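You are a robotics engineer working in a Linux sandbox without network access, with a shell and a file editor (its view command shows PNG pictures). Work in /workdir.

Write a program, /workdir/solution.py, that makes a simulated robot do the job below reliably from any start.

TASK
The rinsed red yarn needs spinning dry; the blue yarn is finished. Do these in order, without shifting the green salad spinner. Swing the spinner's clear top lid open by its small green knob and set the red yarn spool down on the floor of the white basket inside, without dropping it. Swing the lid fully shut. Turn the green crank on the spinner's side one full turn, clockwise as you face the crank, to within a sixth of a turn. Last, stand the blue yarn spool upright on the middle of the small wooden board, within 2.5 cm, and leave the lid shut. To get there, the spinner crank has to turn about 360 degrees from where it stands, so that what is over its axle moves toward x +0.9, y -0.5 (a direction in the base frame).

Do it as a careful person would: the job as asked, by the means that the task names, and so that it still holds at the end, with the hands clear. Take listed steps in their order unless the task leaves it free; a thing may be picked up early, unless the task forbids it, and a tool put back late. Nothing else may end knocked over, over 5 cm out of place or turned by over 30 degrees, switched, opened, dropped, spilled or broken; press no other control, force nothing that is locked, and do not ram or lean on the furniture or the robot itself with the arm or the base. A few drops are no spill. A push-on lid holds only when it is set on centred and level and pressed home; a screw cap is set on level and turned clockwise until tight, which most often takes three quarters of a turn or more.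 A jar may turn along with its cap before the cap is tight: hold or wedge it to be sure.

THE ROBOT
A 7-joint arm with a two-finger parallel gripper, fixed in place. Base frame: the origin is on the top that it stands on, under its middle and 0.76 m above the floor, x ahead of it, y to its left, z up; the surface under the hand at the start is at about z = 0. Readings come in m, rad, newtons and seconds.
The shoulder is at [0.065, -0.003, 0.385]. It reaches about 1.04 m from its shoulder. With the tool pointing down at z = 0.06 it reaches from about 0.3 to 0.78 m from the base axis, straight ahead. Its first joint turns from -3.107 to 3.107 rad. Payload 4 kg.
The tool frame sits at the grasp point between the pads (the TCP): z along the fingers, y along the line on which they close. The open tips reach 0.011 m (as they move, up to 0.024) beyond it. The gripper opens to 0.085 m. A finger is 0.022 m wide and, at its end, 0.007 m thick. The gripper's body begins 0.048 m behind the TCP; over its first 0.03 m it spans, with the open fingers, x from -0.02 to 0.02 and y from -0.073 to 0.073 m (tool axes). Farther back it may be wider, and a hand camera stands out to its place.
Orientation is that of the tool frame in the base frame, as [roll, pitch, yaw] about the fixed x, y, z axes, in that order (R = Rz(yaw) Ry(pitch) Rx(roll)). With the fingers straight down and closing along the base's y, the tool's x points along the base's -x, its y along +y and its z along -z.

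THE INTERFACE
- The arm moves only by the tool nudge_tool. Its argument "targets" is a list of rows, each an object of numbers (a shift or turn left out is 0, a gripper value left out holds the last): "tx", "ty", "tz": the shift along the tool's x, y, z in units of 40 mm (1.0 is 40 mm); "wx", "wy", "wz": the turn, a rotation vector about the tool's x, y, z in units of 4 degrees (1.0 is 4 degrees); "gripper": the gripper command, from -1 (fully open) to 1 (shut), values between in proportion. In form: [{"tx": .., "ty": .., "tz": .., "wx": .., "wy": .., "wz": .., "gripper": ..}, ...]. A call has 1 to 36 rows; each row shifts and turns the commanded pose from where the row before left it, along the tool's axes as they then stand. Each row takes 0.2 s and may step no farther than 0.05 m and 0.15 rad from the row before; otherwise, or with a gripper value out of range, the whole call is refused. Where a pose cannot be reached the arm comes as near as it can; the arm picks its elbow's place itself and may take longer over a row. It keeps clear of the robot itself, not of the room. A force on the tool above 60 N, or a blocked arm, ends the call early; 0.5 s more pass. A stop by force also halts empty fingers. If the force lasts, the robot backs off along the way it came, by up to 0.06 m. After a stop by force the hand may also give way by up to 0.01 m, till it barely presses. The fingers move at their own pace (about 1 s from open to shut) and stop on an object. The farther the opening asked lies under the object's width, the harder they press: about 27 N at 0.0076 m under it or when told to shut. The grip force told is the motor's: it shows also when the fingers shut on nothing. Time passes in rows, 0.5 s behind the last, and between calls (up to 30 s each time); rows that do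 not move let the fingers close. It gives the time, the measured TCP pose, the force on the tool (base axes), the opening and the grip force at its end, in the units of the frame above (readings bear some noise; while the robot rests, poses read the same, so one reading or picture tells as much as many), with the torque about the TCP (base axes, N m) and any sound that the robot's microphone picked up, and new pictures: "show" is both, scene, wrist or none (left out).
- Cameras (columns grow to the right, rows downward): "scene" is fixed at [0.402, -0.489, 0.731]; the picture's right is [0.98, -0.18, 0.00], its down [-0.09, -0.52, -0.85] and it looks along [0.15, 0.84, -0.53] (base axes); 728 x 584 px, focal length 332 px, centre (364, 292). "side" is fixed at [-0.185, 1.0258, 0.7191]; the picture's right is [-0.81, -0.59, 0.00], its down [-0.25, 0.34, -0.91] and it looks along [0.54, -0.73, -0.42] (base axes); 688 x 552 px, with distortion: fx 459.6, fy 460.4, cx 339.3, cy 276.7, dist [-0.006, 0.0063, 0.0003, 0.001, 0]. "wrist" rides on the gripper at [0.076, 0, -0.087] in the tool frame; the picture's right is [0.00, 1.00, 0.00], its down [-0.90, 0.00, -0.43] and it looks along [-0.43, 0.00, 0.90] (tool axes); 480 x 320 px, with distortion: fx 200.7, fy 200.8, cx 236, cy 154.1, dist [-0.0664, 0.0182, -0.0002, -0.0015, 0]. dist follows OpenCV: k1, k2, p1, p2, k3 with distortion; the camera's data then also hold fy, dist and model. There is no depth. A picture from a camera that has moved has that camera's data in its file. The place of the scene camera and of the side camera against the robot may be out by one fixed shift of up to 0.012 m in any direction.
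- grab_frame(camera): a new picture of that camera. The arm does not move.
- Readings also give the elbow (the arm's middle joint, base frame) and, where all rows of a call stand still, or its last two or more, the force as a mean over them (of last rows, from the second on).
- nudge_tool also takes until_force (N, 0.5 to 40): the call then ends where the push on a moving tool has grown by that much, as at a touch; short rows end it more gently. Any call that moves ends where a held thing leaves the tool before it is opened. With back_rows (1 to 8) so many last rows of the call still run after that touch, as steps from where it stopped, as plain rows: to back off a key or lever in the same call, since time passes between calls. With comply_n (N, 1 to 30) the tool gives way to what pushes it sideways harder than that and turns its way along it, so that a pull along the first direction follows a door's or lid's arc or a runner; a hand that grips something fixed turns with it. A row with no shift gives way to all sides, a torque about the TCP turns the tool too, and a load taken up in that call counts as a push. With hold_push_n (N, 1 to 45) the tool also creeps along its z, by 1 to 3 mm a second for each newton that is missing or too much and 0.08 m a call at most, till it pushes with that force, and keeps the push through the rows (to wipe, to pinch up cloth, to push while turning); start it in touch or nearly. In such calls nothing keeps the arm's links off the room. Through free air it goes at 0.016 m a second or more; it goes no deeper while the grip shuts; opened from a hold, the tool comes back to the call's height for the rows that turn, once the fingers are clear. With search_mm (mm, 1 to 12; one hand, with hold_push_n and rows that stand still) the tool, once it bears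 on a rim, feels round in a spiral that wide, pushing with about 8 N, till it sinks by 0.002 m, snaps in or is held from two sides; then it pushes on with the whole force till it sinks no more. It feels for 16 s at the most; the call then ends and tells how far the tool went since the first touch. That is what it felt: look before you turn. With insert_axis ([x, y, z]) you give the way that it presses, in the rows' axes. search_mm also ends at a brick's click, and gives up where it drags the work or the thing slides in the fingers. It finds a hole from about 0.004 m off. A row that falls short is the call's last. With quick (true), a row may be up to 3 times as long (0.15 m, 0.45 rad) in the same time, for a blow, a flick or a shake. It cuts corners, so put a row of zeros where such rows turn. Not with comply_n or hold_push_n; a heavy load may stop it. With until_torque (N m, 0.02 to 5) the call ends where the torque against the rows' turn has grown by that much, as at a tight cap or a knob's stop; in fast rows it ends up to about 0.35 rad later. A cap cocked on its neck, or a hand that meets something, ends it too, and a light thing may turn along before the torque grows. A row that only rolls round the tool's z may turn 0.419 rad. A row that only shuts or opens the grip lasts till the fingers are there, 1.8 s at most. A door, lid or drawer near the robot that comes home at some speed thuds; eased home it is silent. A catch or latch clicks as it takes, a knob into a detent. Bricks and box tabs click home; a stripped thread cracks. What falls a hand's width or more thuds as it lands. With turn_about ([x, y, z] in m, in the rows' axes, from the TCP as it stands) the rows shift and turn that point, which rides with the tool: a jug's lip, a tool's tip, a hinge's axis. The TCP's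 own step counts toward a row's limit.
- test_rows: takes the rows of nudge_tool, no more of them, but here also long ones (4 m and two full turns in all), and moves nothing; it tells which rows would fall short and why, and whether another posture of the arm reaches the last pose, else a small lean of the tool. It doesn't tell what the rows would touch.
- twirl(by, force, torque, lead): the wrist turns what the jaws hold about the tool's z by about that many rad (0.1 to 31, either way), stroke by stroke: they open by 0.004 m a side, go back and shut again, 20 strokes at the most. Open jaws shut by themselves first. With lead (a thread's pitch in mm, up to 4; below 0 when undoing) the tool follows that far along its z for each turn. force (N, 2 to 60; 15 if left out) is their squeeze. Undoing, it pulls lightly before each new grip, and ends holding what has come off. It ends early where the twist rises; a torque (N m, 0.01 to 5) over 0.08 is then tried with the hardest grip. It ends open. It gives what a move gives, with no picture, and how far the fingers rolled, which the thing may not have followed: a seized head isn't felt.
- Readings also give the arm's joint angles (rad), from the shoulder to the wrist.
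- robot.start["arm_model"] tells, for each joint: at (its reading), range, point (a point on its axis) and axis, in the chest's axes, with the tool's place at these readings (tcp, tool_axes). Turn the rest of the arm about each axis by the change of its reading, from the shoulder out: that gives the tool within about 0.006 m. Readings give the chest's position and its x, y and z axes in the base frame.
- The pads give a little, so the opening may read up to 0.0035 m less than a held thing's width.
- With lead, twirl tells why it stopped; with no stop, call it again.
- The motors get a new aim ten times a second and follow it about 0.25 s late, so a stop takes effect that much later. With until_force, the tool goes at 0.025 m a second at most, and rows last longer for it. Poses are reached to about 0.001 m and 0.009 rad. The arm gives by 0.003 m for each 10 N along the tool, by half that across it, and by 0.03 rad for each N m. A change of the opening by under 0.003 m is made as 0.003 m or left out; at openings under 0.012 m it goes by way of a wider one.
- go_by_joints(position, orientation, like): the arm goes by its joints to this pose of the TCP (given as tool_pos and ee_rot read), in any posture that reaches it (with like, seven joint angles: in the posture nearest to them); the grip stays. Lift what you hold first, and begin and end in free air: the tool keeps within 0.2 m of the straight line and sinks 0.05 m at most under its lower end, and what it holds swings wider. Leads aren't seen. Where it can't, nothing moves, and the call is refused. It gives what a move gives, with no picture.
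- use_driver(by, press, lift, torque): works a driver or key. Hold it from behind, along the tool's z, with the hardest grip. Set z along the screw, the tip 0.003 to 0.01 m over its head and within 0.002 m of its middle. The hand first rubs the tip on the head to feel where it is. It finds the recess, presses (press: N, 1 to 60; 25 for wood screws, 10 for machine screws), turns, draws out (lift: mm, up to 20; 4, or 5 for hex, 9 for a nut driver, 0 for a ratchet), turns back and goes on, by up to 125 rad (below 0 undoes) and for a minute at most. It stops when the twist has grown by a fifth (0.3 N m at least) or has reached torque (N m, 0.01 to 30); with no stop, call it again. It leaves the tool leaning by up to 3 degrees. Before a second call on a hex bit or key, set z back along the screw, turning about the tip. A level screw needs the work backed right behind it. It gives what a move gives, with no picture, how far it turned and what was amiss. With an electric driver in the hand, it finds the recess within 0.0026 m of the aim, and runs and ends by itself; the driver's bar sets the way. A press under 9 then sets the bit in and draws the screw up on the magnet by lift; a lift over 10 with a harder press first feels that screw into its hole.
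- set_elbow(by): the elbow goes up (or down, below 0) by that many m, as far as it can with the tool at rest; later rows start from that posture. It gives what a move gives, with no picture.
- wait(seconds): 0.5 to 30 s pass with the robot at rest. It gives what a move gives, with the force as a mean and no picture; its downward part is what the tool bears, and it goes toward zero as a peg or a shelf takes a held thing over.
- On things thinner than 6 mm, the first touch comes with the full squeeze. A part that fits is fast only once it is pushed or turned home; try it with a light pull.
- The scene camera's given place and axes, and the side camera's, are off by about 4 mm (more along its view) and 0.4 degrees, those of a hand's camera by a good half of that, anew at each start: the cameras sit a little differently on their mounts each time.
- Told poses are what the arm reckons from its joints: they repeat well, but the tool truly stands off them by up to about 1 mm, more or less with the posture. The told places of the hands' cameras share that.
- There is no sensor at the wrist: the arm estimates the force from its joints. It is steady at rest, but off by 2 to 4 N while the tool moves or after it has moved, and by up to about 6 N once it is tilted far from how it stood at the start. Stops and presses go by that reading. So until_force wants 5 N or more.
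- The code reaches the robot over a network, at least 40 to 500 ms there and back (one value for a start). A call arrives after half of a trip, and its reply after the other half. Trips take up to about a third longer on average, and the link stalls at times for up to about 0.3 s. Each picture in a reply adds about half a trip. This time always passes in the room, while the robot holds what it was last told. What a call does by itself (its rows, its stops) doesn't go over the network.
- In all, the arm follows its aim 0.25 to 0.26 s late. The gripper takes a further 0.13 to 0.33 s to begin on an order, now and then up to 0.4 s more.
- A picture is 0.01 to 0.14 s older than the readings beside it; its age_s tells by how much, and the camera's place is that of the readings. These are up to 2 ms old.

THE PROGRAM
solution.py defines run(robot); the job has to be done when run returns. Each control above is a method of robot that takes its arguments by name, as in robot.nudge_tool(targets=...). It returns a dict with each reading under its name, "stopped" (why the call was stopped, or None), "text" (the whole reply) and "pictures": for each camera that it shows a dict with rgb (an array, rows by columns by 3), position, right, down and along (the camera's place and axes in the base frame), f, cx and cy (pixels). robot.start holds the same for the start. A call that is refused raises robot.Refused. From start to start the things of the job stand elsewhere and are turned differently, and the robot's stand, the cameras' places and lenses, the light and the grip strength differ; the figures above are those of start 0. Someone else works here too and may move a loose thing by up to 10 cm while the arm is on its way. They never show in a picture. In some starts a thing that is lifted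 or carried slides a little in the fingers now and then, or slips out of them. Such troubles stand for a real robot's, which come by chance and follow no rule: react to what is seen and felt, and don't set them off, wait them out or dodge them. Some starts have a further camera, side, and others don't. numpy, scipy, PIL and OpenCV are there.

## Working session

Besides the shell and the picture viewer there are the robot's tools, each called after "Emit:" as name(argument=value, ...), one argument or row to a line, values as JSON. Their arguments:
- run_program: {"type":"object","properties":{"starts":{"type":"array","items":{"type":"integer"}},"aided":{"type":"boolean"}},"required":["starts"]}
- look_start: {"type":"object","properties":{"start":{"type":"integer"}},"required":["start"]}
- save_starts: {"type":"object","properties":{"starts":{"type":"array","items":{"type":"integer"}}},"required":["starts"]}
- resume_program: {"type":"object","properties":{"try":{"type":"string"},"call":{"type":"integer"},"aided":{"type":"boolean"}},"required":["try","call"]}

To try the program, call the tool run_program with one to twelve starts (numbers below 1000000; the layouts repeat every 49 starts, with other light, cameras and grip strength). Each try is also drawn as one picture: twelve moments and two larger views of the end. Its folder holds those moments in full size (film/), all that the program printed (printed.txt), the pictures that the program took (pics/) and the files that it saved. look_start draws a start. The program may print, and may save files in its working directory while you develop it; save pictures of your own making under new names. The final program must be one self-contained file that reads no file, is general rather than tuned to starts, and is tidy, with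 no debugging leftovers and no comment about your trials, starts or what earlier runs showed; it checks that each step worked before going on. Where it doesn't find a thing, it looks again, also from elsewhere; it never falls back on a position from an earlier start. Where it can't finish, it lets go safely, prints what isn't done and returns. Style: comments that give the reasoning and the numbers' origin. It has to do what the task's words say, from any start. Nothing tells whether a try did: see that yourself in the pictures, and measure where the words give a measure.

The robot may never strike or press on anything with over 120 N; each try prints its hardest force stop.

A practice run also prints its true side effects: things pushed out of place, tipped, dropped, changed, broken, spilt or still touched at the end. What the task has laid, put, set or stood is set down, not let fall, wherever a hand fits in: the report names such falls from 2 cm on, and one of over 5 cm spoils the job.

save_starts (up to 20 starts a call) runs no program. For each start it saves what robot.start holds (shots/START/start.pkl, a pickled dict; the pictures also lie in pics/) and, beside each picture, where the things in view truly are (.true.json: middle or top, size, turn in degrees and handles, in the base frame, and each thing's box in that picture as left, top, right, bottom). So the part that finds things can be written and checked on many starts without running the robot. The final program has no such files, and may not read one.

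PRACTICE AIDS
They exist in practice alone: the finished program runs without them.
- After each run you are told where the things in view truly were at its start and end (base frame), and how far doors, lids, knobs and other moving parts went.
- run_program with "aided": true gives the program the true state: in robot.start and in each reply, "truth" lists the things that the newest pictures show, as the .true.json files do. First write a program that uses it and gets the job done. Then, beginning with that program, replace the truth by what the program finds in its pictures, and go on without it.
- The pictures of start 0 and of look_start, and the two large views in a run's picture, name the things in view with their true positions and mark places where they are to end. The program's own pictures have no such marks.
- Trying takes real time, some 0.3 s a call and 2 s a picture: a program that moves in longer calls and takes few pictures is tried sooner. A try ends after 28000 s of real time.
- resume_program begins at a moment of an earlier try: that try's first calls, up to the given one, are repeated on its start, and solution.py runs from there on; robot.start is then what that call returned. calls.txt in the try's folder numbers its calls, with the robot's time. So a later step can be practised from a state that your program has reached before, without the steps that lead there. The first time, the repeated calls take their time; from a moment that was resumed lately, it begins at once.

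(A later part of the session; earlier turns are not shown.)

```bash
cd /workdir && cat src/p7_job.py dev/spy.py; ls runs | tail -20
```

```text
# -------------------------------------------------------------------------------------- the job

def need(condition, otherwise):
    if not condition:
        raise Setback(otherwise)


class Job:
    """The steps.  Each starts from what the pictures show, so that it can be tried again."""

    def __init__(self, robot):
        self.hand, self.world = Hand(robot), World(Arm(robot.start))
        self.eyes = Eyes(self.world, self.hand)
        self.loose = ["board", "red spool", "blue spool"]       # what to keep an eye on
        self.carried = self.held = None         # the spool in the hand, and its pose there
        self.taken_from = self.crank_end = None

    @property
    def plan(self):
        return Planner(self.world, self.hand.q)

    def travel(self, pose, q):
        route = self.world.route(self.hand.q, q, opening=self.hand.opening, held=self.held)
        self.moved(self.hand.go(self.world.arm, route, pose))

    def moved(self, arrived):
        """Checks a motion: that a carried spool is still there, and that the arm got through."""
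        if self.carried and not self.hand.holds(2 * SPOOL_RADIUS, 0.008):
            name = self.release()
            raise Setback(f"the {name} has slipped out of the fingers")
        need(arrived, f"the arm stopped short ({self.hand.reply['stopped'] or 'out of reach'})")

    def release(self):
        name, self.world.things[self.carried] = self.carried, self.hand.pose @ self.held
        self.carried = self.held = None
        self.hand.grip(FULL_OPENING)
        return name

    # Looking.

    def see(self, *names):
        """Updates all things from new pictures; tells whether those named are confirmed."""
        views, world = self.eyes.look(), self.world
        if self.carried:
            guess = self.hand.pose @ self.held, world.lid, world.crank
            sighting = self.eyes.fit(self.carried, views, guess, Eyes.IN_HAND)
            if confirmed(sighting):
                self.held = np.linalg.inv(self.hand.pose) @ sighting.pose
            world.things[self.carried] = self.hand.pose @ self.held
        seen = [name for name in ["spinner", *self.loose]
                if name != self.carried and self.eyes.find(name, views)]
        world.things.pop(self.carried, None)
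        return set(names) <= set(seen)

    def viewpoints(self, name, distance, count):
        """Takes the wrist camera to so many different views of a thing, pausing at each."""
        target, earlier = origin(self.world.things[name]) + (name == "spinner") * 0.2 * Z, []
        for _ in range(count):
            pose, q = self.plan.look(self.eyes.mount, target, distance, earlier, self.held)
            self.travel(pose, q)
            earlier.append(pose)
            yield

    def lookouts(self):
        """Takes the wrist camera high over the middle and both sides of the table."""
        if "spinner" not in self.world.things:
            rise = max(0, 0.62 - origin(self.hand.pose)[2])
            self.moved(self.hand.follow([above(self.hand.pose, rise)], 0.02))
        for azimuth in (0, 0.8, -0.8):
            q = np.array([azimuth, 0, 0, 0.9, 0, 1.7, 0])
            self.travel(self.world.arm.pose(q), q)
            yield

    def inspect(self, name):
        """Finds a thing from close by: where it was last, else from all over the table."""
        def close_by():
            return name in self.world.things and any(
                self.see(name) for _ in self.viewpoints(name, 0.3, 2))

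        around = self.viewpoints("spinner", 0.5, 2)
        need(close_by() or any(self.see(name) and close_by()
                               for _ in itertools.chain(self.lookouts(), around)),
             f"the {name} is nowhere to be seen")

    def survey(self):
        """Finds the things, and calibrates the cameras by the spinner, seen from three sides."""
        eyes, views = self.eyes, self.eyes.look()
        if not eyes.calibrate(views):
            need(any(eyes.calibrate(views := views + eyes.look("wrist")) for _ in self.lookouts()),
                 "the spinner is nowhere to be seen")
        for name in self.loose:
            eyes.find(name, views)
        views = [view for _ in self.viewpoints("spinner", 0.35, 3) for view in eyes.look()]
        need(eyes.calibrate(views), "the views of the spinner do not agree")
        self.crank_end = self.world.crank + 360 * DEG
        for name in self.loose:
            if not eyes.find(name, views):
                self.inspect(name)

    # Lid and crank.

    def swing(self, lever, choose):
        """One stroke: grips the lever as choose() plans, swings it and withdraws."""
        hand = self.hand
        hand.grip(min(hand.opening, lever.passing))
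        for _ in range(4):
            holds, goal, q = choose()
            self.travel(back(self.plan.stroke(lever, holds, goal)[0][0], PART_BACK), q)
            hand.grip(lever.passing)
            if not self.see("spinner"):
                self.inspect("spinner")
            poses, _ = self.plan.stroke(lever, holds, goal)
            if near(hand.pose, back(poses[0], PART_BACK), 0.015, 0.12):
                break
        else:
            raise Setback(f"the {lever.name} does not stay in one place")
        try:
            self.moved(hand.follow([back(poses[0], PART_BACK), poses[0]], 0.01))
            hand.grip(lever.width - 0.008)
            need(hand.holds(lever.width), f"the fingers have missed the {lever.name}")
            # The last steps are ever shorter, to ease the lid home.
            ease = line(poses[-2], poses[-1], 17)[[8, 12, 14, 15, 16]]
            self.moved(hand.follow([*poses[1:-1], *ease], 0.015, poses[0]))
            setattr(self.world, lever.moves, goal)
        finally:
            hand.grip(lever.passing)
            hand.follow([back(hand.pose, PART_BACK)], 0.015)

    def swing_lid(self, opening_it):
        def there():
            return self.world.lid > LID_STAYS if opening_it else self.world.lid < 3 * DEG

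        if not there():
            self.swing(KNOB, lambda: self.plan.lid(opening_it))
        if not self.see("spinner"):
            self.inspect("spinner")
        need(there(), f"the lid stands at {self.world.lid / DEG:.0f} degrees")

    def turn_crank(self):
        for _ in range(30):
            if self.world.crank > self.crank_end - 10 * DEG:
                break
            self.swing(HANDLE, lambda: self.plan.crank(self.crank_end))
        if not self.see("spinner"):
            self.inspect("spinner")
        left = (self.crank_end - self.world.crank) / DEG
        need(abs(left) < 30, f"the crank has {left:.0f} degrees to go")

    # Spools.

    def pick(self, name, stand):
        hand, things = self.hand, self.world.things
        hand.grip(FULL_OPENING)
        for _ in range(4):
            pose, q, held = self.plan.pick(name, stand())
            grip = np.linalg.inv(things[name]) @ pose
            self.travel(back(pose, SPOOL_BACK), q)
            if not self.see(name):
                self.inspect(name)
            pose = things[name] @ grip
            if near(hand.pose, back(pose, SPOOL_BACK), 0.015, 0.12):
                break
        else:
            raise Setback(f"the {name} does not stay in one place")
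        if hand.follow([back(pose, SPOOL_BACK), pose], 0.01, until_force=12):
            hand.grip(0)
        if not hand.holds(2 * SPOOL_RADIUS, 0.008):
            hand.grip(FULL_OPENING)
            hand.follow([back(hand.pose, SPOOL_BACK)], 0.015)
            raise Setback(f"the fingers have missed the {name}")
        self.carried, self.held = name, held
        self.taken_from = origin(self.world.settled(name, shift(origin(things.pop(name))))) - SPOOL_HALF * Z
        self.moved(hand.follow([above(pose, 0.08)], 0.012))

    def put(self, stand, *landmarks):
        """Sets the carried spool down, after a look at the stand and at how the spool hangs."""
        hand = self.hand
        for _ in range(4):
            pose, q = self.plan.put(self.carried, stand(), self.held)
            spot = shift(-stand().point) @ pose @ self.held
            self.travel(above(pose, stand().lift), q)
            if not self.see(*landmarks):
                self.inspect(*landmarks)
            pose = shift(stand().point) @ spot @ np.linalg.inv(self.held)
            if near(hand.pose, above(pose, stand().lift), 0.015, 0.12):
                break
        else:
            raise Setback("the place for the spool does not stay put")
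        self.moved(hand.follow([above(pose, stand().lift), above(pose, 0.03)], 0.012))
        # The reading of the force wanders by up to 4 N, so an early stop is tested by a firmer push.
        for force in (7, 10):
            hand.follow([above(pose, -0.012)], 0.002, until_force=force)
            self.moved(True)
            if origin(hand.pose)[2] < origin(pose)[2] + 0.004:
                break
        self.release()
        self.moved(hand.follow([back(hand.pose, SPOOL_BACK)], 0.015))

    def off_stand(self, name, stand):
        """How far a spool's middle is from where it belongs, sideways and in height."""
        miss = origin(self.world.things[name]) - stand.point - SPOOL_HALF * Z
        return norm(miss[:2]), abs(miss[2])

    def load_red(self):
        def basket():
            return Stand(origin(self.world.spinner) + BASKET_FLOOR * Z, 0.025, 0.15)

        def inside():
            aside, height = self.off_stand("red spool", basket())
            return aside < BASKET_RADIUS and height < 0.03

        if self.world.lid < LID_STAYS:
            self.let_go()
            self.swing_lid(True)
        if not self.carried:
            self.inspect("red spool")
            if not inside():
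                self.pick("red spool", basket)
        if self.carried:
            self.put(basket, "spinner")
            if not self.see("red spool"):
                self.inspect("red spool")
        need(inside(), "the red spool is not in the basket")
        self.loose.remove("red spool")

    def stand_blue(self):
        def board():
            return Stand(origin(self.world.things["board"]) + BOARD_TOP * Z, 0, 0.08)

        def standing():
            self.inspect("blue spool")
            aside, height = self.off_stand("blue spool", board())
            return aside < 0.015 and height < 0.007

        if not self.carried:
            if standing():
                return
            self.pick("blue spool", board)
        self.put(board, "board")
        need(standing(), "the blue spool does not stand on the middle of the board")

    def let_go(self):
        """Stands a carried spool back where it was taken; failing that, lowers it where it is."""
        if self.carried:
            try:
                self.put(lambda: Stand(self.taken_from, 0.02, 0.08))
            except Setback:
                if self.carried:
                    self.hand.follow([above(self.hand.pose, -0.6)], 0.005, until_force=8)
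                    self.release()
                    self.hand.follow([back(self.hand.pose, SPOOL_BACK)], 0.015)


def run(robot):
    job = Job(robot)
    steps = [("find the things", job.survey),
             ("open the lid", lambda: job.swing_lid(True)),
             ("set the red spool into the basket", job.load_red),
             ("shut the lid", lambda: job.swing_lid(False)),
             ("turn the crank", job.turn_crank),
             ("stand the blue spool on the board", job.stand_blue)]
    for number, (what, step) in enumerate(steps):
        for _ in range(5):
            try:
                step()
                break
            except (Setback, robot.Refused) as why:
                print(f"Trying to {what}: {why}.")
        else:
            job.let_go()
            print("Not done: " + "; ".join(what for what, _ in steps[number:]) + ".")
            return
    print("All done.")


import pickle, time
np.set_printoptions(precision=4,suppress=True,linewidth=200)
LOG=[None]
def log(*a): print(*a,file=LOG[0],flush=True)
class Spy:
    def __init__(s,robot):
        s.r=robot; s.start=robot.start; s.Refused=robot.Refused; s.n=0; s.arm=Arm(robot.start); s.shots=[]; s.tag='start'; LOG[0]=open('log.txt','w')
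        s.note(robot.start,'start',{})
    def note(s,d,name,k):
        if 'tool_pos' not in d: d={**s.last,**d,'text':''}
        s.last={a:b for a,b in d.items() if a!='pictures'}
        q=np.array(d['joint angles']); want=None
        if 'like' in k: want=np.array(k['like'])
        if 'targets' in k and len(k['targets'])>1 and not d['stopped']:
            T=s.T; P=[]
            for r in k['targets']: T=T@twist(np.array([r.get(a,0) for a in Hand.ROW_KEYS])*Hand.ROW_UNITS); P.append(T)
            want=s.arm.follow(s.q,np.array(P))[-1]
        el=lambda q:place(s.arm.moves(q)[2],s.arm.points[3:4])[0]
        e=0 if want is None else norm(el(want)-el(q)); s.q=q; s.T=tool_pose(d)
        extra=[l for l in d['text'].split('\n') if l and l.split(':')[0] not in ('t','tool_pos','ee_rot','ft_force','wrist_torque','opening','finger_force','joint angles','elbow','chest position','chest axes','mean force') and not l.startswith('joints allow')]
        fr=sys._getframe(); st=[]
        while fr:
            if type(fr.f_locals.get('self')).__name__=='Job': st.append(fr.f_code.co_name)
            fr=fr.f_back
        s.tag='/'.join(x for x in st[::-1] if '<' not in x)
        if name!='grab_frame': log(s.n,s.tag,name[:5],len(k.get('targets',[])),'t',d['t'],d['tool_pos'],'F',d['ft_force'],'op',d['opening'],d['finger_force'],'q',d['joint angles'],'elb %.3f'%e,d['stopped'] or '',extra or '')
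        if d.get('pictures'): s.shots.append((s.n,s.tag,{**d,'pictures':{c:{a:b for a,b in p.items() if a!='rgb'} for c,p in d['pictures'].items()}}))
    def __getattr__(s,name):
        f=getattr(s.r,name)
        def call(**k):
            try: d=f(**k)
            except s.Refused as e: log('REFUSED',name,e); raise
            s.n+=1; s.note(d,name,k); return d
        return call
import sys
_fit=Eyes.fit
def fit(self,name,views,guess,spread,cameras=()):
    r=_fit(self,name,views,guess,spread,cameras); b=between(guess[0],r.pose)
    log('   fit',name,'OK' if confirmed(r) else 'NO',len(views),origin(r.pose),'yaw %.1f tilt %.0f'%(np.arctan2(r.pose[1,0],r.pose[0,0])/DEG,np.arccos(min(1,abs(r.pose[2,2])))/DEG),'d %.1f'%(1000*norm(b[:3])),
        'lid %.1f crank %.1f'%(r.lid/DEG,r.crank/DEG) if name=='spinner' else '',' '.join('%s %d/%d'%(k[:2],r.met[k],r.due[k]) for k in r.met if k!='wall'),{k:(v*np.r_[[1000]*3,[1/DEG]*3]).round(1) for k,v in self.errors.items()} if cameras else '')
    return r
Eyes.fit=fit
_run=run
def run(robot):
    robot=Spy(robot); t0=time.process_time()
    try: _run(robot)
    finally:
        pickle.dump(robot.shots,open('shots.pkl','wb')); log('cpu',time.process_time()-t0)
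003_start7
004_start2
005_start2
006_start2
007_start1
007_start2
008_start1
008_start2
009_start1
009_start10
009_start23
009_start31
010_start23
011_start10
012_start0
012_start3
```

Emit:
run_program(
  starts=[1,2,4,5,7,8],
)

```text
start 1: the program ran to its end; ended at 419 s after 188 calls; force stops 0; side effects: none; picture: runs/013_start1/film.png
truly, at the start (base frame, m): spinner lid middle [0.352, 0.38, 0.246], turned to -0.0 degrees (shut 0.0, open 95.0); yarn spool middle [0.616, 0.24, 0.045], turned -138.0 degrees; spinner basket top [0.353, 0.377, 0.119], turned -161.0 degrees; spinner crank middle [0.188, 0.32, 0.045], turned to -0.0 degrees (shut 0.0, open 360.0); yarn spool middle [0.389, -0.023, 0.045], turned -66.0 degrees; breakfast board middle [0.808, -0.026, 0.006], turned 69.0 degrees
truly, at the end (base frame, m): spinner lid middle [0.352, 0.38, 0.246], turned to -0.0 degrees (shut 0.0, open 95.0); yarn spool middle [0.616, 0.24, 0.045], turned -138.0 degrees; spinner basket top [0.353, 0.377, 0.119], turned -161.0 degrees; spinner crank middle [0.188, 0.32, 0.045], turned to -0.0 degrees (shut 0.0, open 360.0); yarn spool middle [0.389, -0.023, 0.045], turned -66.0 degrees; breakfast board middle [0.808, -0.026, 0.006], turned 69.0 degrees; spinner basket middle [0.353, 0.377, 0.146], turned to -0.0 degrees (shut 0.0, open 360.0); salad spinner middle [0.351, 0.374, 0.125], turned -161.0 degrees
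truly, parts that move: spinner lid turns from 0 (shut) to 95 (open) degrees: -0 at the start, -0 to -0 on the way, -0 at the end; spinner crank turns from 0 (shut) to 360 (open) degrees: -0 at the start, -0 to -0 on the way, -0 at the end; spinner basket turns from 0 (shut) to 360 (open) degrees: -0 at the start, -0 to -0 on the way, -0 at the end; spinner basket turns from 0 (shut) to 360 (open) degrees: -0 at the start, -0 to -0 on the way, -0 at the end
Trying to open the lid: the knob does not stay in one place.
Trying to open the lid: the knob does not stay in one place.
Trying to open the lid: the knob does not stay in one place.
Trying to open the lid: the knob does not stay in one place.
Trying to open the lid: the knob does not stay in one place.
Not done: open the lid; set the red spool into the basket; shut the lid; turn the crank; stand the blue spool on the board.

start 2: the program ran to its end; ended at 431 s after 190 calls; force stops 0; side effects: none; picture: runs/013_start2/film.png
truly, at the start (base frame, m): spinner lid middle [0.463, 0.33, 0.246], turned to -0.0 degrees (shut 0.0, open 95.0); yarn spool middle [0.751, 0.036, 0.045], turned 35.0 degrees; spinner basket top [0.461, 0.328, 0.119], turned 126.0 degrees; spinner crank middle [0.358, 0.469, 0.045], turned to -0.0 degrees (shut 0.0, open 360.0); yarn spool middle [0.365, -0.078, 0.045], turned 34.0 degrees; breakfast board middle [0.653, -0.274, 0.006], turned 62.0 degrees
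truly, at the end (base frame, m): spinner lid middle [0.45, 0.32, 0.246], turned to -0.0 degrees (shut 0.0, open 95.0); yarn spool middle [0.448, 0.32, 0.164], turned -167.0 degrees; spinner basket top [0.448, 0.318, 0.119], turned 112.0 degrees; spinner crank middle [0.331, 0.448, 0.045], turned to 356.8 degrees (shut 0.0, open 360.0); yarn spool middle [0.651, -0.281, 0.057], turned 169.0 degrees; breakfast board middle [0.653, -0.274, 0.006], turned 62.0 degrees
truly, parts that move: spinner lid turns from 0 (shut) to 95 (open) degrees: -0 at the start, -0 to 91.7 on the way, -0 at the end; spinner crank turns from 0 (shut) to 360 (open) degrees: -0 at the start, -1 to 356.8 on the way, 356.8 at the end; spinner basket turns from 0 (shut) to 360 (open) degrees: -0 at the start, -0 to -0 on the way, 0 at the end; spinner basket turns from 0 (shut) to 360 (open) degrees: -0 at the start, -0 to -0 on the way, 0 at the end; spinner basket turns from 0 (shut) to 360 (open) degrees: 0 at the start, -5.7 to 1809.5 on the way, 1807.5 at the end; spinner basket turns from 0 (shut) to 360 (open) degrees: 339.9 at the start, 337.5 to 341.5 on the way, 337.5 at the end; spinner basket turns from 0 (shut) to 360 (open) degrees: 703.6 at the start, 703.6 to 703.8 on the way, 703.8 at the end; spinner basket turns from 0 (shut) to 360 (open) degrees: 1069.2 at the start, 1069.2 to 1070.5 on the way, 1070.5 at the end
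All done.

start 4: the program ran to its end; ended at 370 s after 188 calls; force stops 0; side effects: none; picture: runs/013_start4/film.png
truly, at the start (base frame, m): spinner lid middle [0.585, 0.172, 0.246], turned to -0.0 degrees (shut 0.0, open 95.0); yarn spool middle [0.786, 0.107, 0.045], turned 45.0 degrees; spinner basket top [0.583, 0.17, 0.119], turned 134.0 degrees; spinner crank middle [0.462, 0.295, 0.045], turned to -0.0 degrees (shut 0.0, open 360.0); yarn spool middle [0.657, -0.217, 0.045], turned -121.0 degrees; breakfast board middle [0.886, 0.039, 0.006], turned 123.0 degrees
truly, at the end (base frame, m): spinner lid middle [0.583, 0.168, 0.246], turned to -0.0 degrees (shut 0.0, open 95.0); yarn spool middle [0.584, 0.147, 0.164], turned -109.0 degrees; spinner crank middle [0.456, 0.288, 0.045], turned to 360.2 degrees (shut 0.0, open 360.0); yarn spool middle [0.884, 0.034, 0.057], turned -43.0 degrees; breakfast board middle [0.886, 0.039, 0.006], turned 123.0 degrees; spinner basket middle [0.581, 0.166, 0.146], turned to 2161.5 degrees (shut 0.0, open 360.0); salad spinner middle [0.577, 0.166, 0.125], turned 136.0 degrees
truly, parts that move: spinner lid turns from 0 (shut) to 95 (open) degrees: -0 at the start, -0 to 92 on the way, -0 at the end; spinner crank turns from 0 (shut) to 360 (open) degrees: -0 at the start, -0.1 to 360.2 on the way, 360.2 at the end; spinner basket turns from 0 (shut) to 360 (open) degrees: -0 at the start, -0.6 to 2161.5 on the way, 2161.5 at the end; spinner basket turns from 0 (shut) to 360 (open) degrees: -0 at the start, -0.2 to -0 on the way, -0.2 at the end
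All done.

start 5: the program ran to its end; ended at 410 s after 201 calls; force stops 0; side effects: none; picture: runs/013_start5/film.png
truly, at the start (base frame, m): spinner lid middle [0.493, 0.268, 0.246], turned to -0.0 degrees (shut 0.0, open 95.0); yarn spool middle [0.745, 0.134, 0.045], turned -81.0 degrees; spinner basket top [0.494, 0.265, 0.119], turned -161.0 degrees; spinner crank middle [0.329, 0.209, 0.045], turned to -0.0 degrees (shut 0.0, open 360.0); yarn spool middle [0.515, -0.119, 0.045], turned -141.0 degrees; breakfast board middle [0.824, -0.101, 0.006], turned -28.0 degrees
truly, at the end (base frame, m): spinner lid middle [0.496, 0.261, 0.246], turned to -0.0 degrees (shut 0.0, open 95.0); yarn spool middle [0.497, 0.252, 0.164], turned 113.0 degrees; spinner crank middle [0.333, 0.197, 0.045], turned to 358.7 degrees (shut 0.0, open 360.0); yarn spool middle [0.822, -0.101, 0.057], turned 127.0 degrees; breakfast board middle [0.824, -0.101, 0.006], turned -28.0 degrees
truly, parts that move: spinner lid turns from 0 (shut) to 95 (open) degrees: -0 at the start, -0 to 92.1 on the way, -0 at the end; spinner crank turns from 0 (shut) to 360 (open) degrees: -0 at the start, -0 to 358.7 on the way, 358.7 at the end; spinner basket turns from 0 (shut) to 360 (open) degrees: -0 at the start, -0 to 1.2 on the way, 1.2 at the end; spinner basket turns from 0 (shut) to 360 (open) degrees: 1.2 at the start, 1.2 to 2152 on the way, 2152 at the end; spinner basket turns from 0 (shut) to 360 (open) degrees: 1.2 at the start, 1.2 to 307.7 on the way, 307.7 at the end; spinner basket turns from 0 (shut) to 360 (open) degrees: 308.3 at the start, 308.3 to 308.3 on the way, 308.3 at the end; spinner basket turns from 0 (shut) to 360 (open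) degrees: 655.2 at the start, 654.5 to 655.4 on the way, 654.5 at the end; spinner basket turns from 0 (shut) to 360 (open) degrees: 1009.7 at the start, 1009.7 to 1367.8 on the way, 1367.8 at the end
All done.

start 7: the program ran to its end; ended at 374 s after 180 calls; force stops 0; side effects: none; picture: runs/013_start7/film.png
truly, at the start (base frame, m): spinner lid middle [0.443, 0.219, 0.246], turned to -0.0 degrees (shut 0.0, open 95.0); yarn spool middle [0.656, 0.099, 0.045], turned -69.0 degrees; spinner basket top [0.442, 0.221, 0.119], turned 31.0 degrees; spinner crank middle [0.591, 0.312, 0.045], turned to -0.0 degrees (shut 0.0, open 360.0); yarn spool middle [0.464, -0.181, 0.045], turned 124.0 degrees; breakfast board middle [0.735, -0.109, 0.006], turned -29.0 degrees
truly, at the end (base frame, m): spinner lid middle [0.443, 0.218, 0.246], turned to -0.0 degrees (shut 0.0, open 95.0); yarn spool middle [0.443, 0.218, 0.164], turned -91.0 degrees; spinner basket top [0.442, 0.221, 0.119], turned 12.0 degrees; spinner crank middle [0.592, 0.309, 0.045], turned to 357.0 degrees (shut 0.0, open 360.0); yarn spool middle [0.738, -0.108, 0.057], turned -127.0 degrees; breakfast board middle [0.735, -0.109, 0.006], turned -29.0 degrees
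truly, parts that move: spinner lid turns from 0 (shut) to 95 (open) degrees: -0 at the start, -0 to 90.9 on the way, -0 at the end; spinner crank turns from 0 (shut) to 360 (open) degrees: -0 at the start, -0 to 357 on the way, 357 at the end; spinner basket turns from 0 (shut) to 360 (open) degrees: -0 at the start, -0 to 2142.1 on the way, 2142.1 at the end; spinner basket turns from 0 (shut) to 360 (open) degrees: 0 at the start, 0 to 1.1 on the way, 1.1 at the end; spinner basket turns from 0 (shut) to 360 (open) degrees: 0 at the start, 0 to 2142.1 on the way, 2142.1 at the end; spinner basket turns from 0 (shut) to 360 (open) degrees: 1.1 at the start, 0.5 to 1.1 on the way, 0.5 at the end; spinner basket turns from 0 (shut) to 360 (open) degrees: 355.1 at the start, 355.1 to 355.6 on the way, 355.6 at the end; spinner basket turns from 0 (shut) to 360 (open) degrees: 713.9 at the start, 713.9 to 714.2 on the way, 714.2 at the end
All done.

start 8: the program ran to its end; ended at 366 s after 174 calls; force stops 0; side effects: none; picture: runs/013_start8/film.png
truly, at the start (base frame, m): spinner lid middle [0.594, 0.347, 0.546], turned to -0.0 degrees (shut 0.0, open 95.0); yarn spool middle [0.833, 0.031, 0.345], turned -8.0 degrees; spinner crank middle [0.501, 0.199, 0.345], turned to -0.0 degrees (shut 0.0, open 360.0); yarn spool middle [0.573, -0.071, 0.345], turned 51.0 degrees; breakfast board middle [0.806, -0.17, 0.306], turned -34.0 degrees
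truly, at the end (base frame, m): spinner lid middle [0.599, 0.347, 0.546], turned to -0.0 degrees (shut 0.0, open 95.0); yarn spool middle [0.612, 0.354, 0.464], turned 2.0 degrees; spinner basket top [0.601, 0.346, 0.419], turned -129.0 degrees; spinner crank middle [0.509, 0.198, 0.345], turned to 358.8 degrees (shut 0.0, open 360.0); yarn spool middle [0.805, -0.17, 0.357], turned 6.0 degrees; breakfast board middle [0.806, -0.17, 0.306], turned -34.0 degrees
truly, parts that move: spinner lid turns from 0 (shut) to 95 (open) degrees: -0 at the start, -0 to 93.2 on the way, -0 at the end; spinner crank turns from 0 (shut) to 360 (open) degrees: -0 at the start, -0.2 to 358.8 on the way, 358.8 at the end; spinner basket turns from 0 (shut) to 360 (open) degrees: -0 at the start, -1 to 1796.3 on the way, 1796.3 at the end; spinner basket turns from 0 (shut) to 360 (open) degrees: -0 at the start, -0 to -0 on the way, -0 at the end; spinner basket turns from 0 (shut) to 360 (open) degrees: 0 at the start, 0 to 0.3 on the way, 0.3 at the end; spinner basket turns from 0 (shut) to 360 (open) degrees: 0.3 at the start, 0.3 to 0.3 on the way, 0.3 at the end; spinner basket turns from 0 (shut) to 360 (open) degrees: 717.3 at the start, 717.2 to 1442.8 on the way, 1442.8 at the end; spinner basket turns from 0 (shut) to 360 (open) degrees: 1796.3 at the start, 1796.3 to 2153 on the way, 2153 at the end
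All done.
```

```bash
cd /workdir && cut -c1-260 runs/013_start1/log.txt | head -70
```

```text
0  start 0 t 0.0 [0.2283, 0.298, 0.608] F [0.0, 0.0, 0.0] op 0.0851 0.1 q [1.107, 0.117, 0.066, 1.08, -0.007, 1.946, 2.096] elb 0.000  
   fit spinner OK 3 [ 0.3522  0.3761 -0.0034] yaw -160.9 tilt 0 d 17.0 lid 0.0 crank 1.1 bo 77/77 hi 68/75 ge 35/49 kn 38/38 ha 56/57 {'scene': array([ 0.5,  9. ,  4.1, -0. , -0.1,  0.2]), 'wrist': array([-0.5,  0.2, -1. ,  0.1,  0.8,  0.3]), 'side': array([ 6
   fit board OK 3 [ 0.8078 -0.025  -0.0034] yaw -20.7 tilt 0 d 11.3  bo 169/169 
   fit red spool OK 3 [0.6154 0.2409 0.0416] yaw 171.7 tilt 0 d 9.2  to 51/51 fo 3/3 ya 51/51 
   fit blue spool OK 3 [ 0.3888 -0.0223  0.0416] yaw 122.8 tilt 0 d 9.6  to 69/71 fo 17/17 ya 51/62 
4 survey/viewpoints/travel go_by 0 t 16.1 [0.3148, 0.3958, 0.4453] F [1.5, -0.8, 2.1] op 0.0851 0.2 q [0.93, 0.391, -0.258, 1.267, 0.248, 1.506, 1.497] elb 0.002  
8 survey/viewpoints/travel go_by 0 t 24.2 [0.3796, 0.3235, 0.4451] F [-1.2, -0.4, 0.8] op 0.0851 0.0 q [0.56, 0.3, -0.117, 1.4, -0.182, 1.389, -0.791] elb 0.002  
12 survey/viewpoints/travel go_by 0 t 30.6 [0.3916, 0.331, 0.4336] F [-0.3, 1.6, 0.1] op 0.0851 0.1 q [0.66, 0.389, 0.054, 1.309, -0.262, 1.482, -2.412] elb 0.003  
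   fit spinner OK 9 [0.36   0.3555 0.0207] yaw -160.9 tilt 0 d 5.0 lid 0.0 crank 2.4 bo 231/231 hi 172/288 ge 79/118 kn 87/145 ha 118/153 {'scene': array([ 14.2,  -7.5, -19.7,  -0. ,  -0. ,   0.3]), 'wrist': array([ 0.7, -2.1,  1.3, -0. ,  0.1,  0. ]), 'side':
   fit board OK 9 [ 0.8148 -0.0468  0.0207] yaw -20.9 tilt 0 d 22.9  bo 447/483 
   fit red spool OK 9 [0.6228 0.2201 0.0657] yaw 171.7 tilt 0 d 22.1  to 111/163 fo 10/20 ya 123/148 
   fit blue spool OK 9 [ 0.3957 -0.042   0.0657] yaw 122.8 tilt 0 d 20.9  to 156/187 fo 48/69 ya 135/199 
16 swing_lid/swing nudge 1 t 47.1 [0.3917, 0.3309, 0.4334] F [-0.8, 1.3, 1.4] op 0.0506 0.1 q [0.653, 0.393, 0.054, 1.306, -0.269, 1.489, -2.407] elb 0.000  
17 swing_lid/swing/travel go_by 0 t 56.2 [0.3312, 0.4417, 0.3572] F [-0.1, -0.3, 1.2] op 0.0506 0.0 q [0.798, 0.592, -0.407, 1.25, 0.23, 1.374, 0.182] elb 0.001  
   fit spinner NO 3 [0.36   0.3555 0.0207] yaw -160.9 tilt 0 d 0.0 lid -0.1 crank 2.4 bo 77/77 hi 53/62 ge 22/31 kn 24/61 ha 39/39 
   fit spinner NO 3 [0.36   0.3555 0.0207] yaw -160.9 tilt 0 d 0.0 lid -0.1 crank 2.4 bo 77/77 hi 53/62 ge 22/31 kn 24/61 ha 39/39 
   fit spinner NO 3 [0.36   0.3555 0.0207] yaw -160.9 tilt 0 d 2.0 lid -0.1 crank 2.4 bo 77/77 hi 53/62 ge 22/31 kn 24/61 ha 39/39 
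   fit spinner NO 3 [0.36   0.3555 0.0207] yaw -160.9 tilt 0 d 2.1 lid -0.1 crank 2.4 bo 77/77 hi 53/62 ge 22/31 kn 24/61 ha 39/39 
   fit board OK 3 [ 0.8148 -0.0468  0.0207] yaw -20.9 tilt 0 d 0.0  bo 149/206 
   fit red spool OK 3 [0.6227 0.2201 0.0657] yaw 171.7 tilt 0 d 0.1  to 36/54 fo 3/3 ya 41/44 
   fit blue spool OK 3 [ 0.3956 -0.042   0.0657] yaw 122.8 tilt 0 d 0.0  to 52/55 fo 16/17 ya 45/50 
21 swing_lid/swing/inspect/close_by/viewpoints/travel go_by 0 t 66.5 [0.3482, 0.3744, 0.4246] F [-0.2, 0.2, 0.3] op 0.0506 0.1 q [0.845, 0.452, -0.251, 1.239, 0.229, 1.538, 0.702] elb 0.001  
   fit spinner NO 3 [0.3599 0.3559 0.0207] yaw -160.9 tilt 0 d 0.4 lid -0.1 crank 2.0 bo 77/77 hi 63/93 ge 23/32 kn 24/55 ha 39/39 
   fit spinner NO 3 [0.3599 0.3559 0.0207] yaw -161.0 tilt 0 d 0.5 lid -0.1 crank 1.8 bo 77/77 hi 63/93 ge 23/32 kn 24/55 ha 39/39 
   fit spinner NO 3 [0.3599 0.3559 0.0207] yaw -161.0 tilt 0 d 1.3 lid -0.1 crank 2.0 bo 77/77 hi 63/93 ge 23/32 kn 24/55 ha 39/39 
   fit spinner NO 3 [0.3599 0.3559 0.0207] yaw -161.0 tilt 0 d 1.2 lid -0.1 crank 2.0 bo 77/77 hi 63/93 ge 23/32 kn 24/55 ha 39/39 
   fit board OK 3 [ 0.8148 -0.0468  0.0207] yaw -20.8 tilt 0 d 0.0  bo 148/168 
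   fit red spool OK 3 [0.6228 0.2202 0.0657] yaw 171.7 tilt 0 d 0.1  to 36/59 fo 3/3 ya 41/45 
   fit blue spool OK 3 [ 0.3956 -0.0419  0.0657] yaw 122.8 tilt 0 d 0.0  to 52/70 fo 16/17 ya 44/66 
25 swing_lid/swing/inspect/close_by/viewpoints/travel go_by 0 t 82.9 [0.3701, 0.3379, 0.4255] F [-1.1, -0.1, 0.4] op 0.0506 0.0 q [0.661, 0.335, -0.112, 1.4, -0.091, 1.374, -2.063] elb 0.004  
   fit spinner OK 3 [0.36   0.3557 0.0207] yaw -161.0 tilt 0 d 0.3 lid 0.1 crank 2.2 bo 77/77 hi 52/77 ge 23/32 kn 35/48 ha 39/39 
   fit board OK 3 [ 0.8148 -0.0468  0.0207] yaw -20.8 tilt 0 d 0.1  bo 149/149 
   fit red spool OK 3 [0.6228 0.2203 0.0657] yaw 171.7 tilt 0 d 0.1  to 36/36 fo 3/3 ya 41/41 
   fit blue spool OK 3 [ 0.3957 -0.0419  0.0657] yaw 122.8 tilt 0 d 0.1  to 52/52 fo 16/17 ya 46/50 
29 swing_lid/swing/travel go_by 0 t 86.7 [0.3332, 0.4388, 0.3573] F [0.2, -0.9, 1.8] op 0.0506 0.0 q [0.717, 0.574, -0.482, 1.297, 0.227, 1.318, -1.824] elb 0.002  
   fit spinner NO 3 [0.36   0.3553 0.0207] yaw -160.9 tilt 0 d 0.4 lid -0.0 crank 2.6 bo 77/77 hi 53/53 ge 23/31 kn 25/61 ha 39/39 
   fit spinner NO 3 [0.36   0.3554 0.0207] yaw -160.9 tilt 0 d 0.4 lid -0.0 crank 2.5 bo 77/77 hi 53/53 ge 23/31 kn 25/61 ha 39/39 
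   fit spinner NO 3 [0.36   0.3553 0.0207] yaw -160.9 tilt 0 d 0.5 lid -0.0 crank 2.6 bo 77/77 hi 53/53 ge 23/31 kn 25/61 ha 39/39 
   fit spinner NO 3 [0.36   0.3553 0.0207] yaw -160.9 tilt 0 d 0.9 lid -0.0 crank 2.6 bo 77/77 hi 53/53 ge 23/31 kn 25/61 ha 39/39 
   fit board OK 3 [ 0.8148 -0.0468  0.0207] yaw -20.8 tilt 0 d 0.0  bo 148/148 
   fit red spool OK 3 [0.6228 0.2202 0.0657] yaw 171.7 tilt 0 d 0.1  to 36/36 fo 3/3 ya 41/41 
   fit blue spool OK 3 [ 0.3956 -0.042   0.0657] yaw 122.8 tilt 0 d 0.1  to 52/52 fo 16/17 ya 44/50 
33 swing_lid/swing/inspect/close_by/viewpoints/travel go_by 0 t 96.1 [0.3845, 0.3409, 0.425] F [-1.0, 1.0, 0.1] op 0.0506 0.0 q [0.621, 0.415, -0.122, 1.286, -0.119, 1.477, -1.815] elb 0.002  
   fit spinner OK 3 [0.3601 0.3555 0.0207] yaw -161.0 tilt 0 d 0.3 lid -0.0 crank 2.3 bo 77/77 hi 53/79 ge 23/32 kn 29/48 ha 39/39 
   fit board OK 3 [ 0.8148 -0.0468  0.0207] yaw -20.8 tilt 0 d 0.0  bo 148/148 
   fit red spool OK 3 [0.6228 0.2202 0.0657] yaw 171.7 tilt 0 d 0.1  to 36/36 fo 3/3 ya 41/41 
   fit blue spool OK 3 [ 0.3956 -0.042   0.0657] yaw 122.8 tilt 0 d 0.0  to 52/52 fo 16/17 ya 46/50 
37 swing_lid/swing/travel go_by 0 t 104.6 [0.3315, 0.4413, 0.3569] F [0.1, -0.7, 0.4] op 0.0506 0.1 q [0.787, 0.585, -0.417, 1.264, 0.234, 1.356, 0.148] elb 0.003  
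   fit spinner NO 3 [0.36   0.3555 0.0207] yaw -160.9 tilt 0 d 0.1 lid -0.1 crank 2.4 bo 77/77 hi 53/58 ge 23/31 kn 24/61 ha 39/39 
   fit spinner NO 3 [0.36   0.3555 0.0207] yaw -160.9 tilt 0 d 0.1 lid -0.1 crank 2.4 bo 77/77 hi 53/58 ge 23/31 kn 24/61 ha 39/39 
   fit spinner NO 3 [0.36   0.3555 0.0207] yaw -160.9 tilt 0 d 0.9 lid -0.1 crank 2.4 bo 77/77 hi 53/58 ge 23/31 kn 24/61 ha 39/39 
   fit spinner NO 3 [0.36   0.3555 0.0207] yaw -160.9 tilt 0 d 0.3 lid -0.1 crank 2.4 bo 77/77 hi 53/58 ge 23/31 kn 24/61 ha 39/39 
   fit board OK 3 [ 0.8148 -0.0468  0.0207] yaw -20.9 tilt 0 d 0.0  bo 149/206 
   fit red spool OK 3 [0.6227 0.2202 0.0657] yaw 171.7 tilt 0 d 0.0  to 36/56 fo 3/3 ya 41/44 
   fit blue spool OK 3 [ 0.3956 -0.042   0.0657] yaw 122.8 tilt 0 d 0.1  to 52/54 fo 15/15 ya 45/51 
41 swing_lid/swing/inspect/close_by/viewpoints/travel go_by 0 t 113.9 [0.3914, 0.3369, 0.4243] F [-1.4, 0.4, -0.1] op 0.0506 0.0 q [0.667, 0.456, -0.033, 1.227, -0.148, 1.548, -0.038] elb 0.002  
   fit spinner OK 3 [0.3601 0.3555 0.0207] yaw -161.0 tilt 0 d 0.1 lid -0.1 crank 2.3 bo 77/77 hi 53/99 ge 23/32 kn 27/53 ha 39/39 
   fit board OK 3 [ 0.8148 -0.0468  0.0207] yaw -20.8 tilt 0 d 0.0  bo 149/149 
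   fit red spool OK 3 [0.623  0.2201 0.0657] yaw 171.7 tilt 0 d 0.3  to 37/71 fo 2/12 ya 41/61 
   fit blue spool OK 3 [ 0.3957 -0.0421  0.0657] yaw 122.8 tilt 0 d 0.1  to 52/78 fo 15/19 ya 46/71 
45 swing_lid/swing/travel go_by 0 t 118.5 [0.3308, 0.441, 0.3567] F [0.5, -0.8, 1.3] op 0.0506 0.0 q [0.766, 0.585, -0.459, 1.276, 0.26, 1.346, 0.623] elb 0.002  
   fit spinner NO 3 [0.36   0.3555 0.0207] yaw -161.0 tilt 0 d 0.0 lid -0.1 crank 2.5 bo 77/77 hi 53/101 ge 26/61 kn 24/61 ha 39/48 
   fit spinner NO 3 [0.36   0.3555 0.0207] yaw -161.0 tilt 0 d 0.0 lid -0.1 crank 2.5 bo 77/77 hi 53/101 ge 26/61 kn 24/61 ha 39/48 
   fit spinner NO 3 [0.36   0.3555 0.0207] yaw -161.0 tilt 0 d 1.1 lid -0.1 crank 2.5 bo 77/77 hi 53/101 ge 26/61 kn 24/61 ha 39/48 
   fit spinner NO 3 [0.36   0.3555 0.0207] yaw -161.0 tilt 0 d 0.2 lid -0.1 crank 2.5 bo 77/77 hi 53/101 ge 26/61 kn 24/61 ha 39/48 
   fit board OK 3 [ 0.8148 -0.0468  0.0207] yaw -20.9 tilt 0 d 0.0  bo 149/152 
   fit red spool OK 3 [0.623  0.2201 0.0657] yaw 171.7 tilt 0 d 0.1  to 36/37 fo 1/1 ya 41/41 
   fit blue spool OK 3 [ 0.3957 -0.0421  0.0657] yaw 122.8 tilt 0 d 0.1  to 52/64 fo 16/17 ya 46/51 
49 swing_lid/swing/inspect/close_by/viewpoints/travel go_by 0 t 129.3 [0.3913, 0.335, 0.4232] F [-0.9, -0.3, 1.2] op 0.0506 0.1 q [0.621, 0.454, -0.089, 1.236, -0.136, 1.538, -0.154] elb 0.002  
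   fit spinner OK 3 [0.36   0.3555 0.0207] yaw -160.9 tilt 0 d 0.1 lid -0.1 crank 2.5 bo 77/77 hi 53/100 ge 23/31 kn 26/53 ha 39/39 
```

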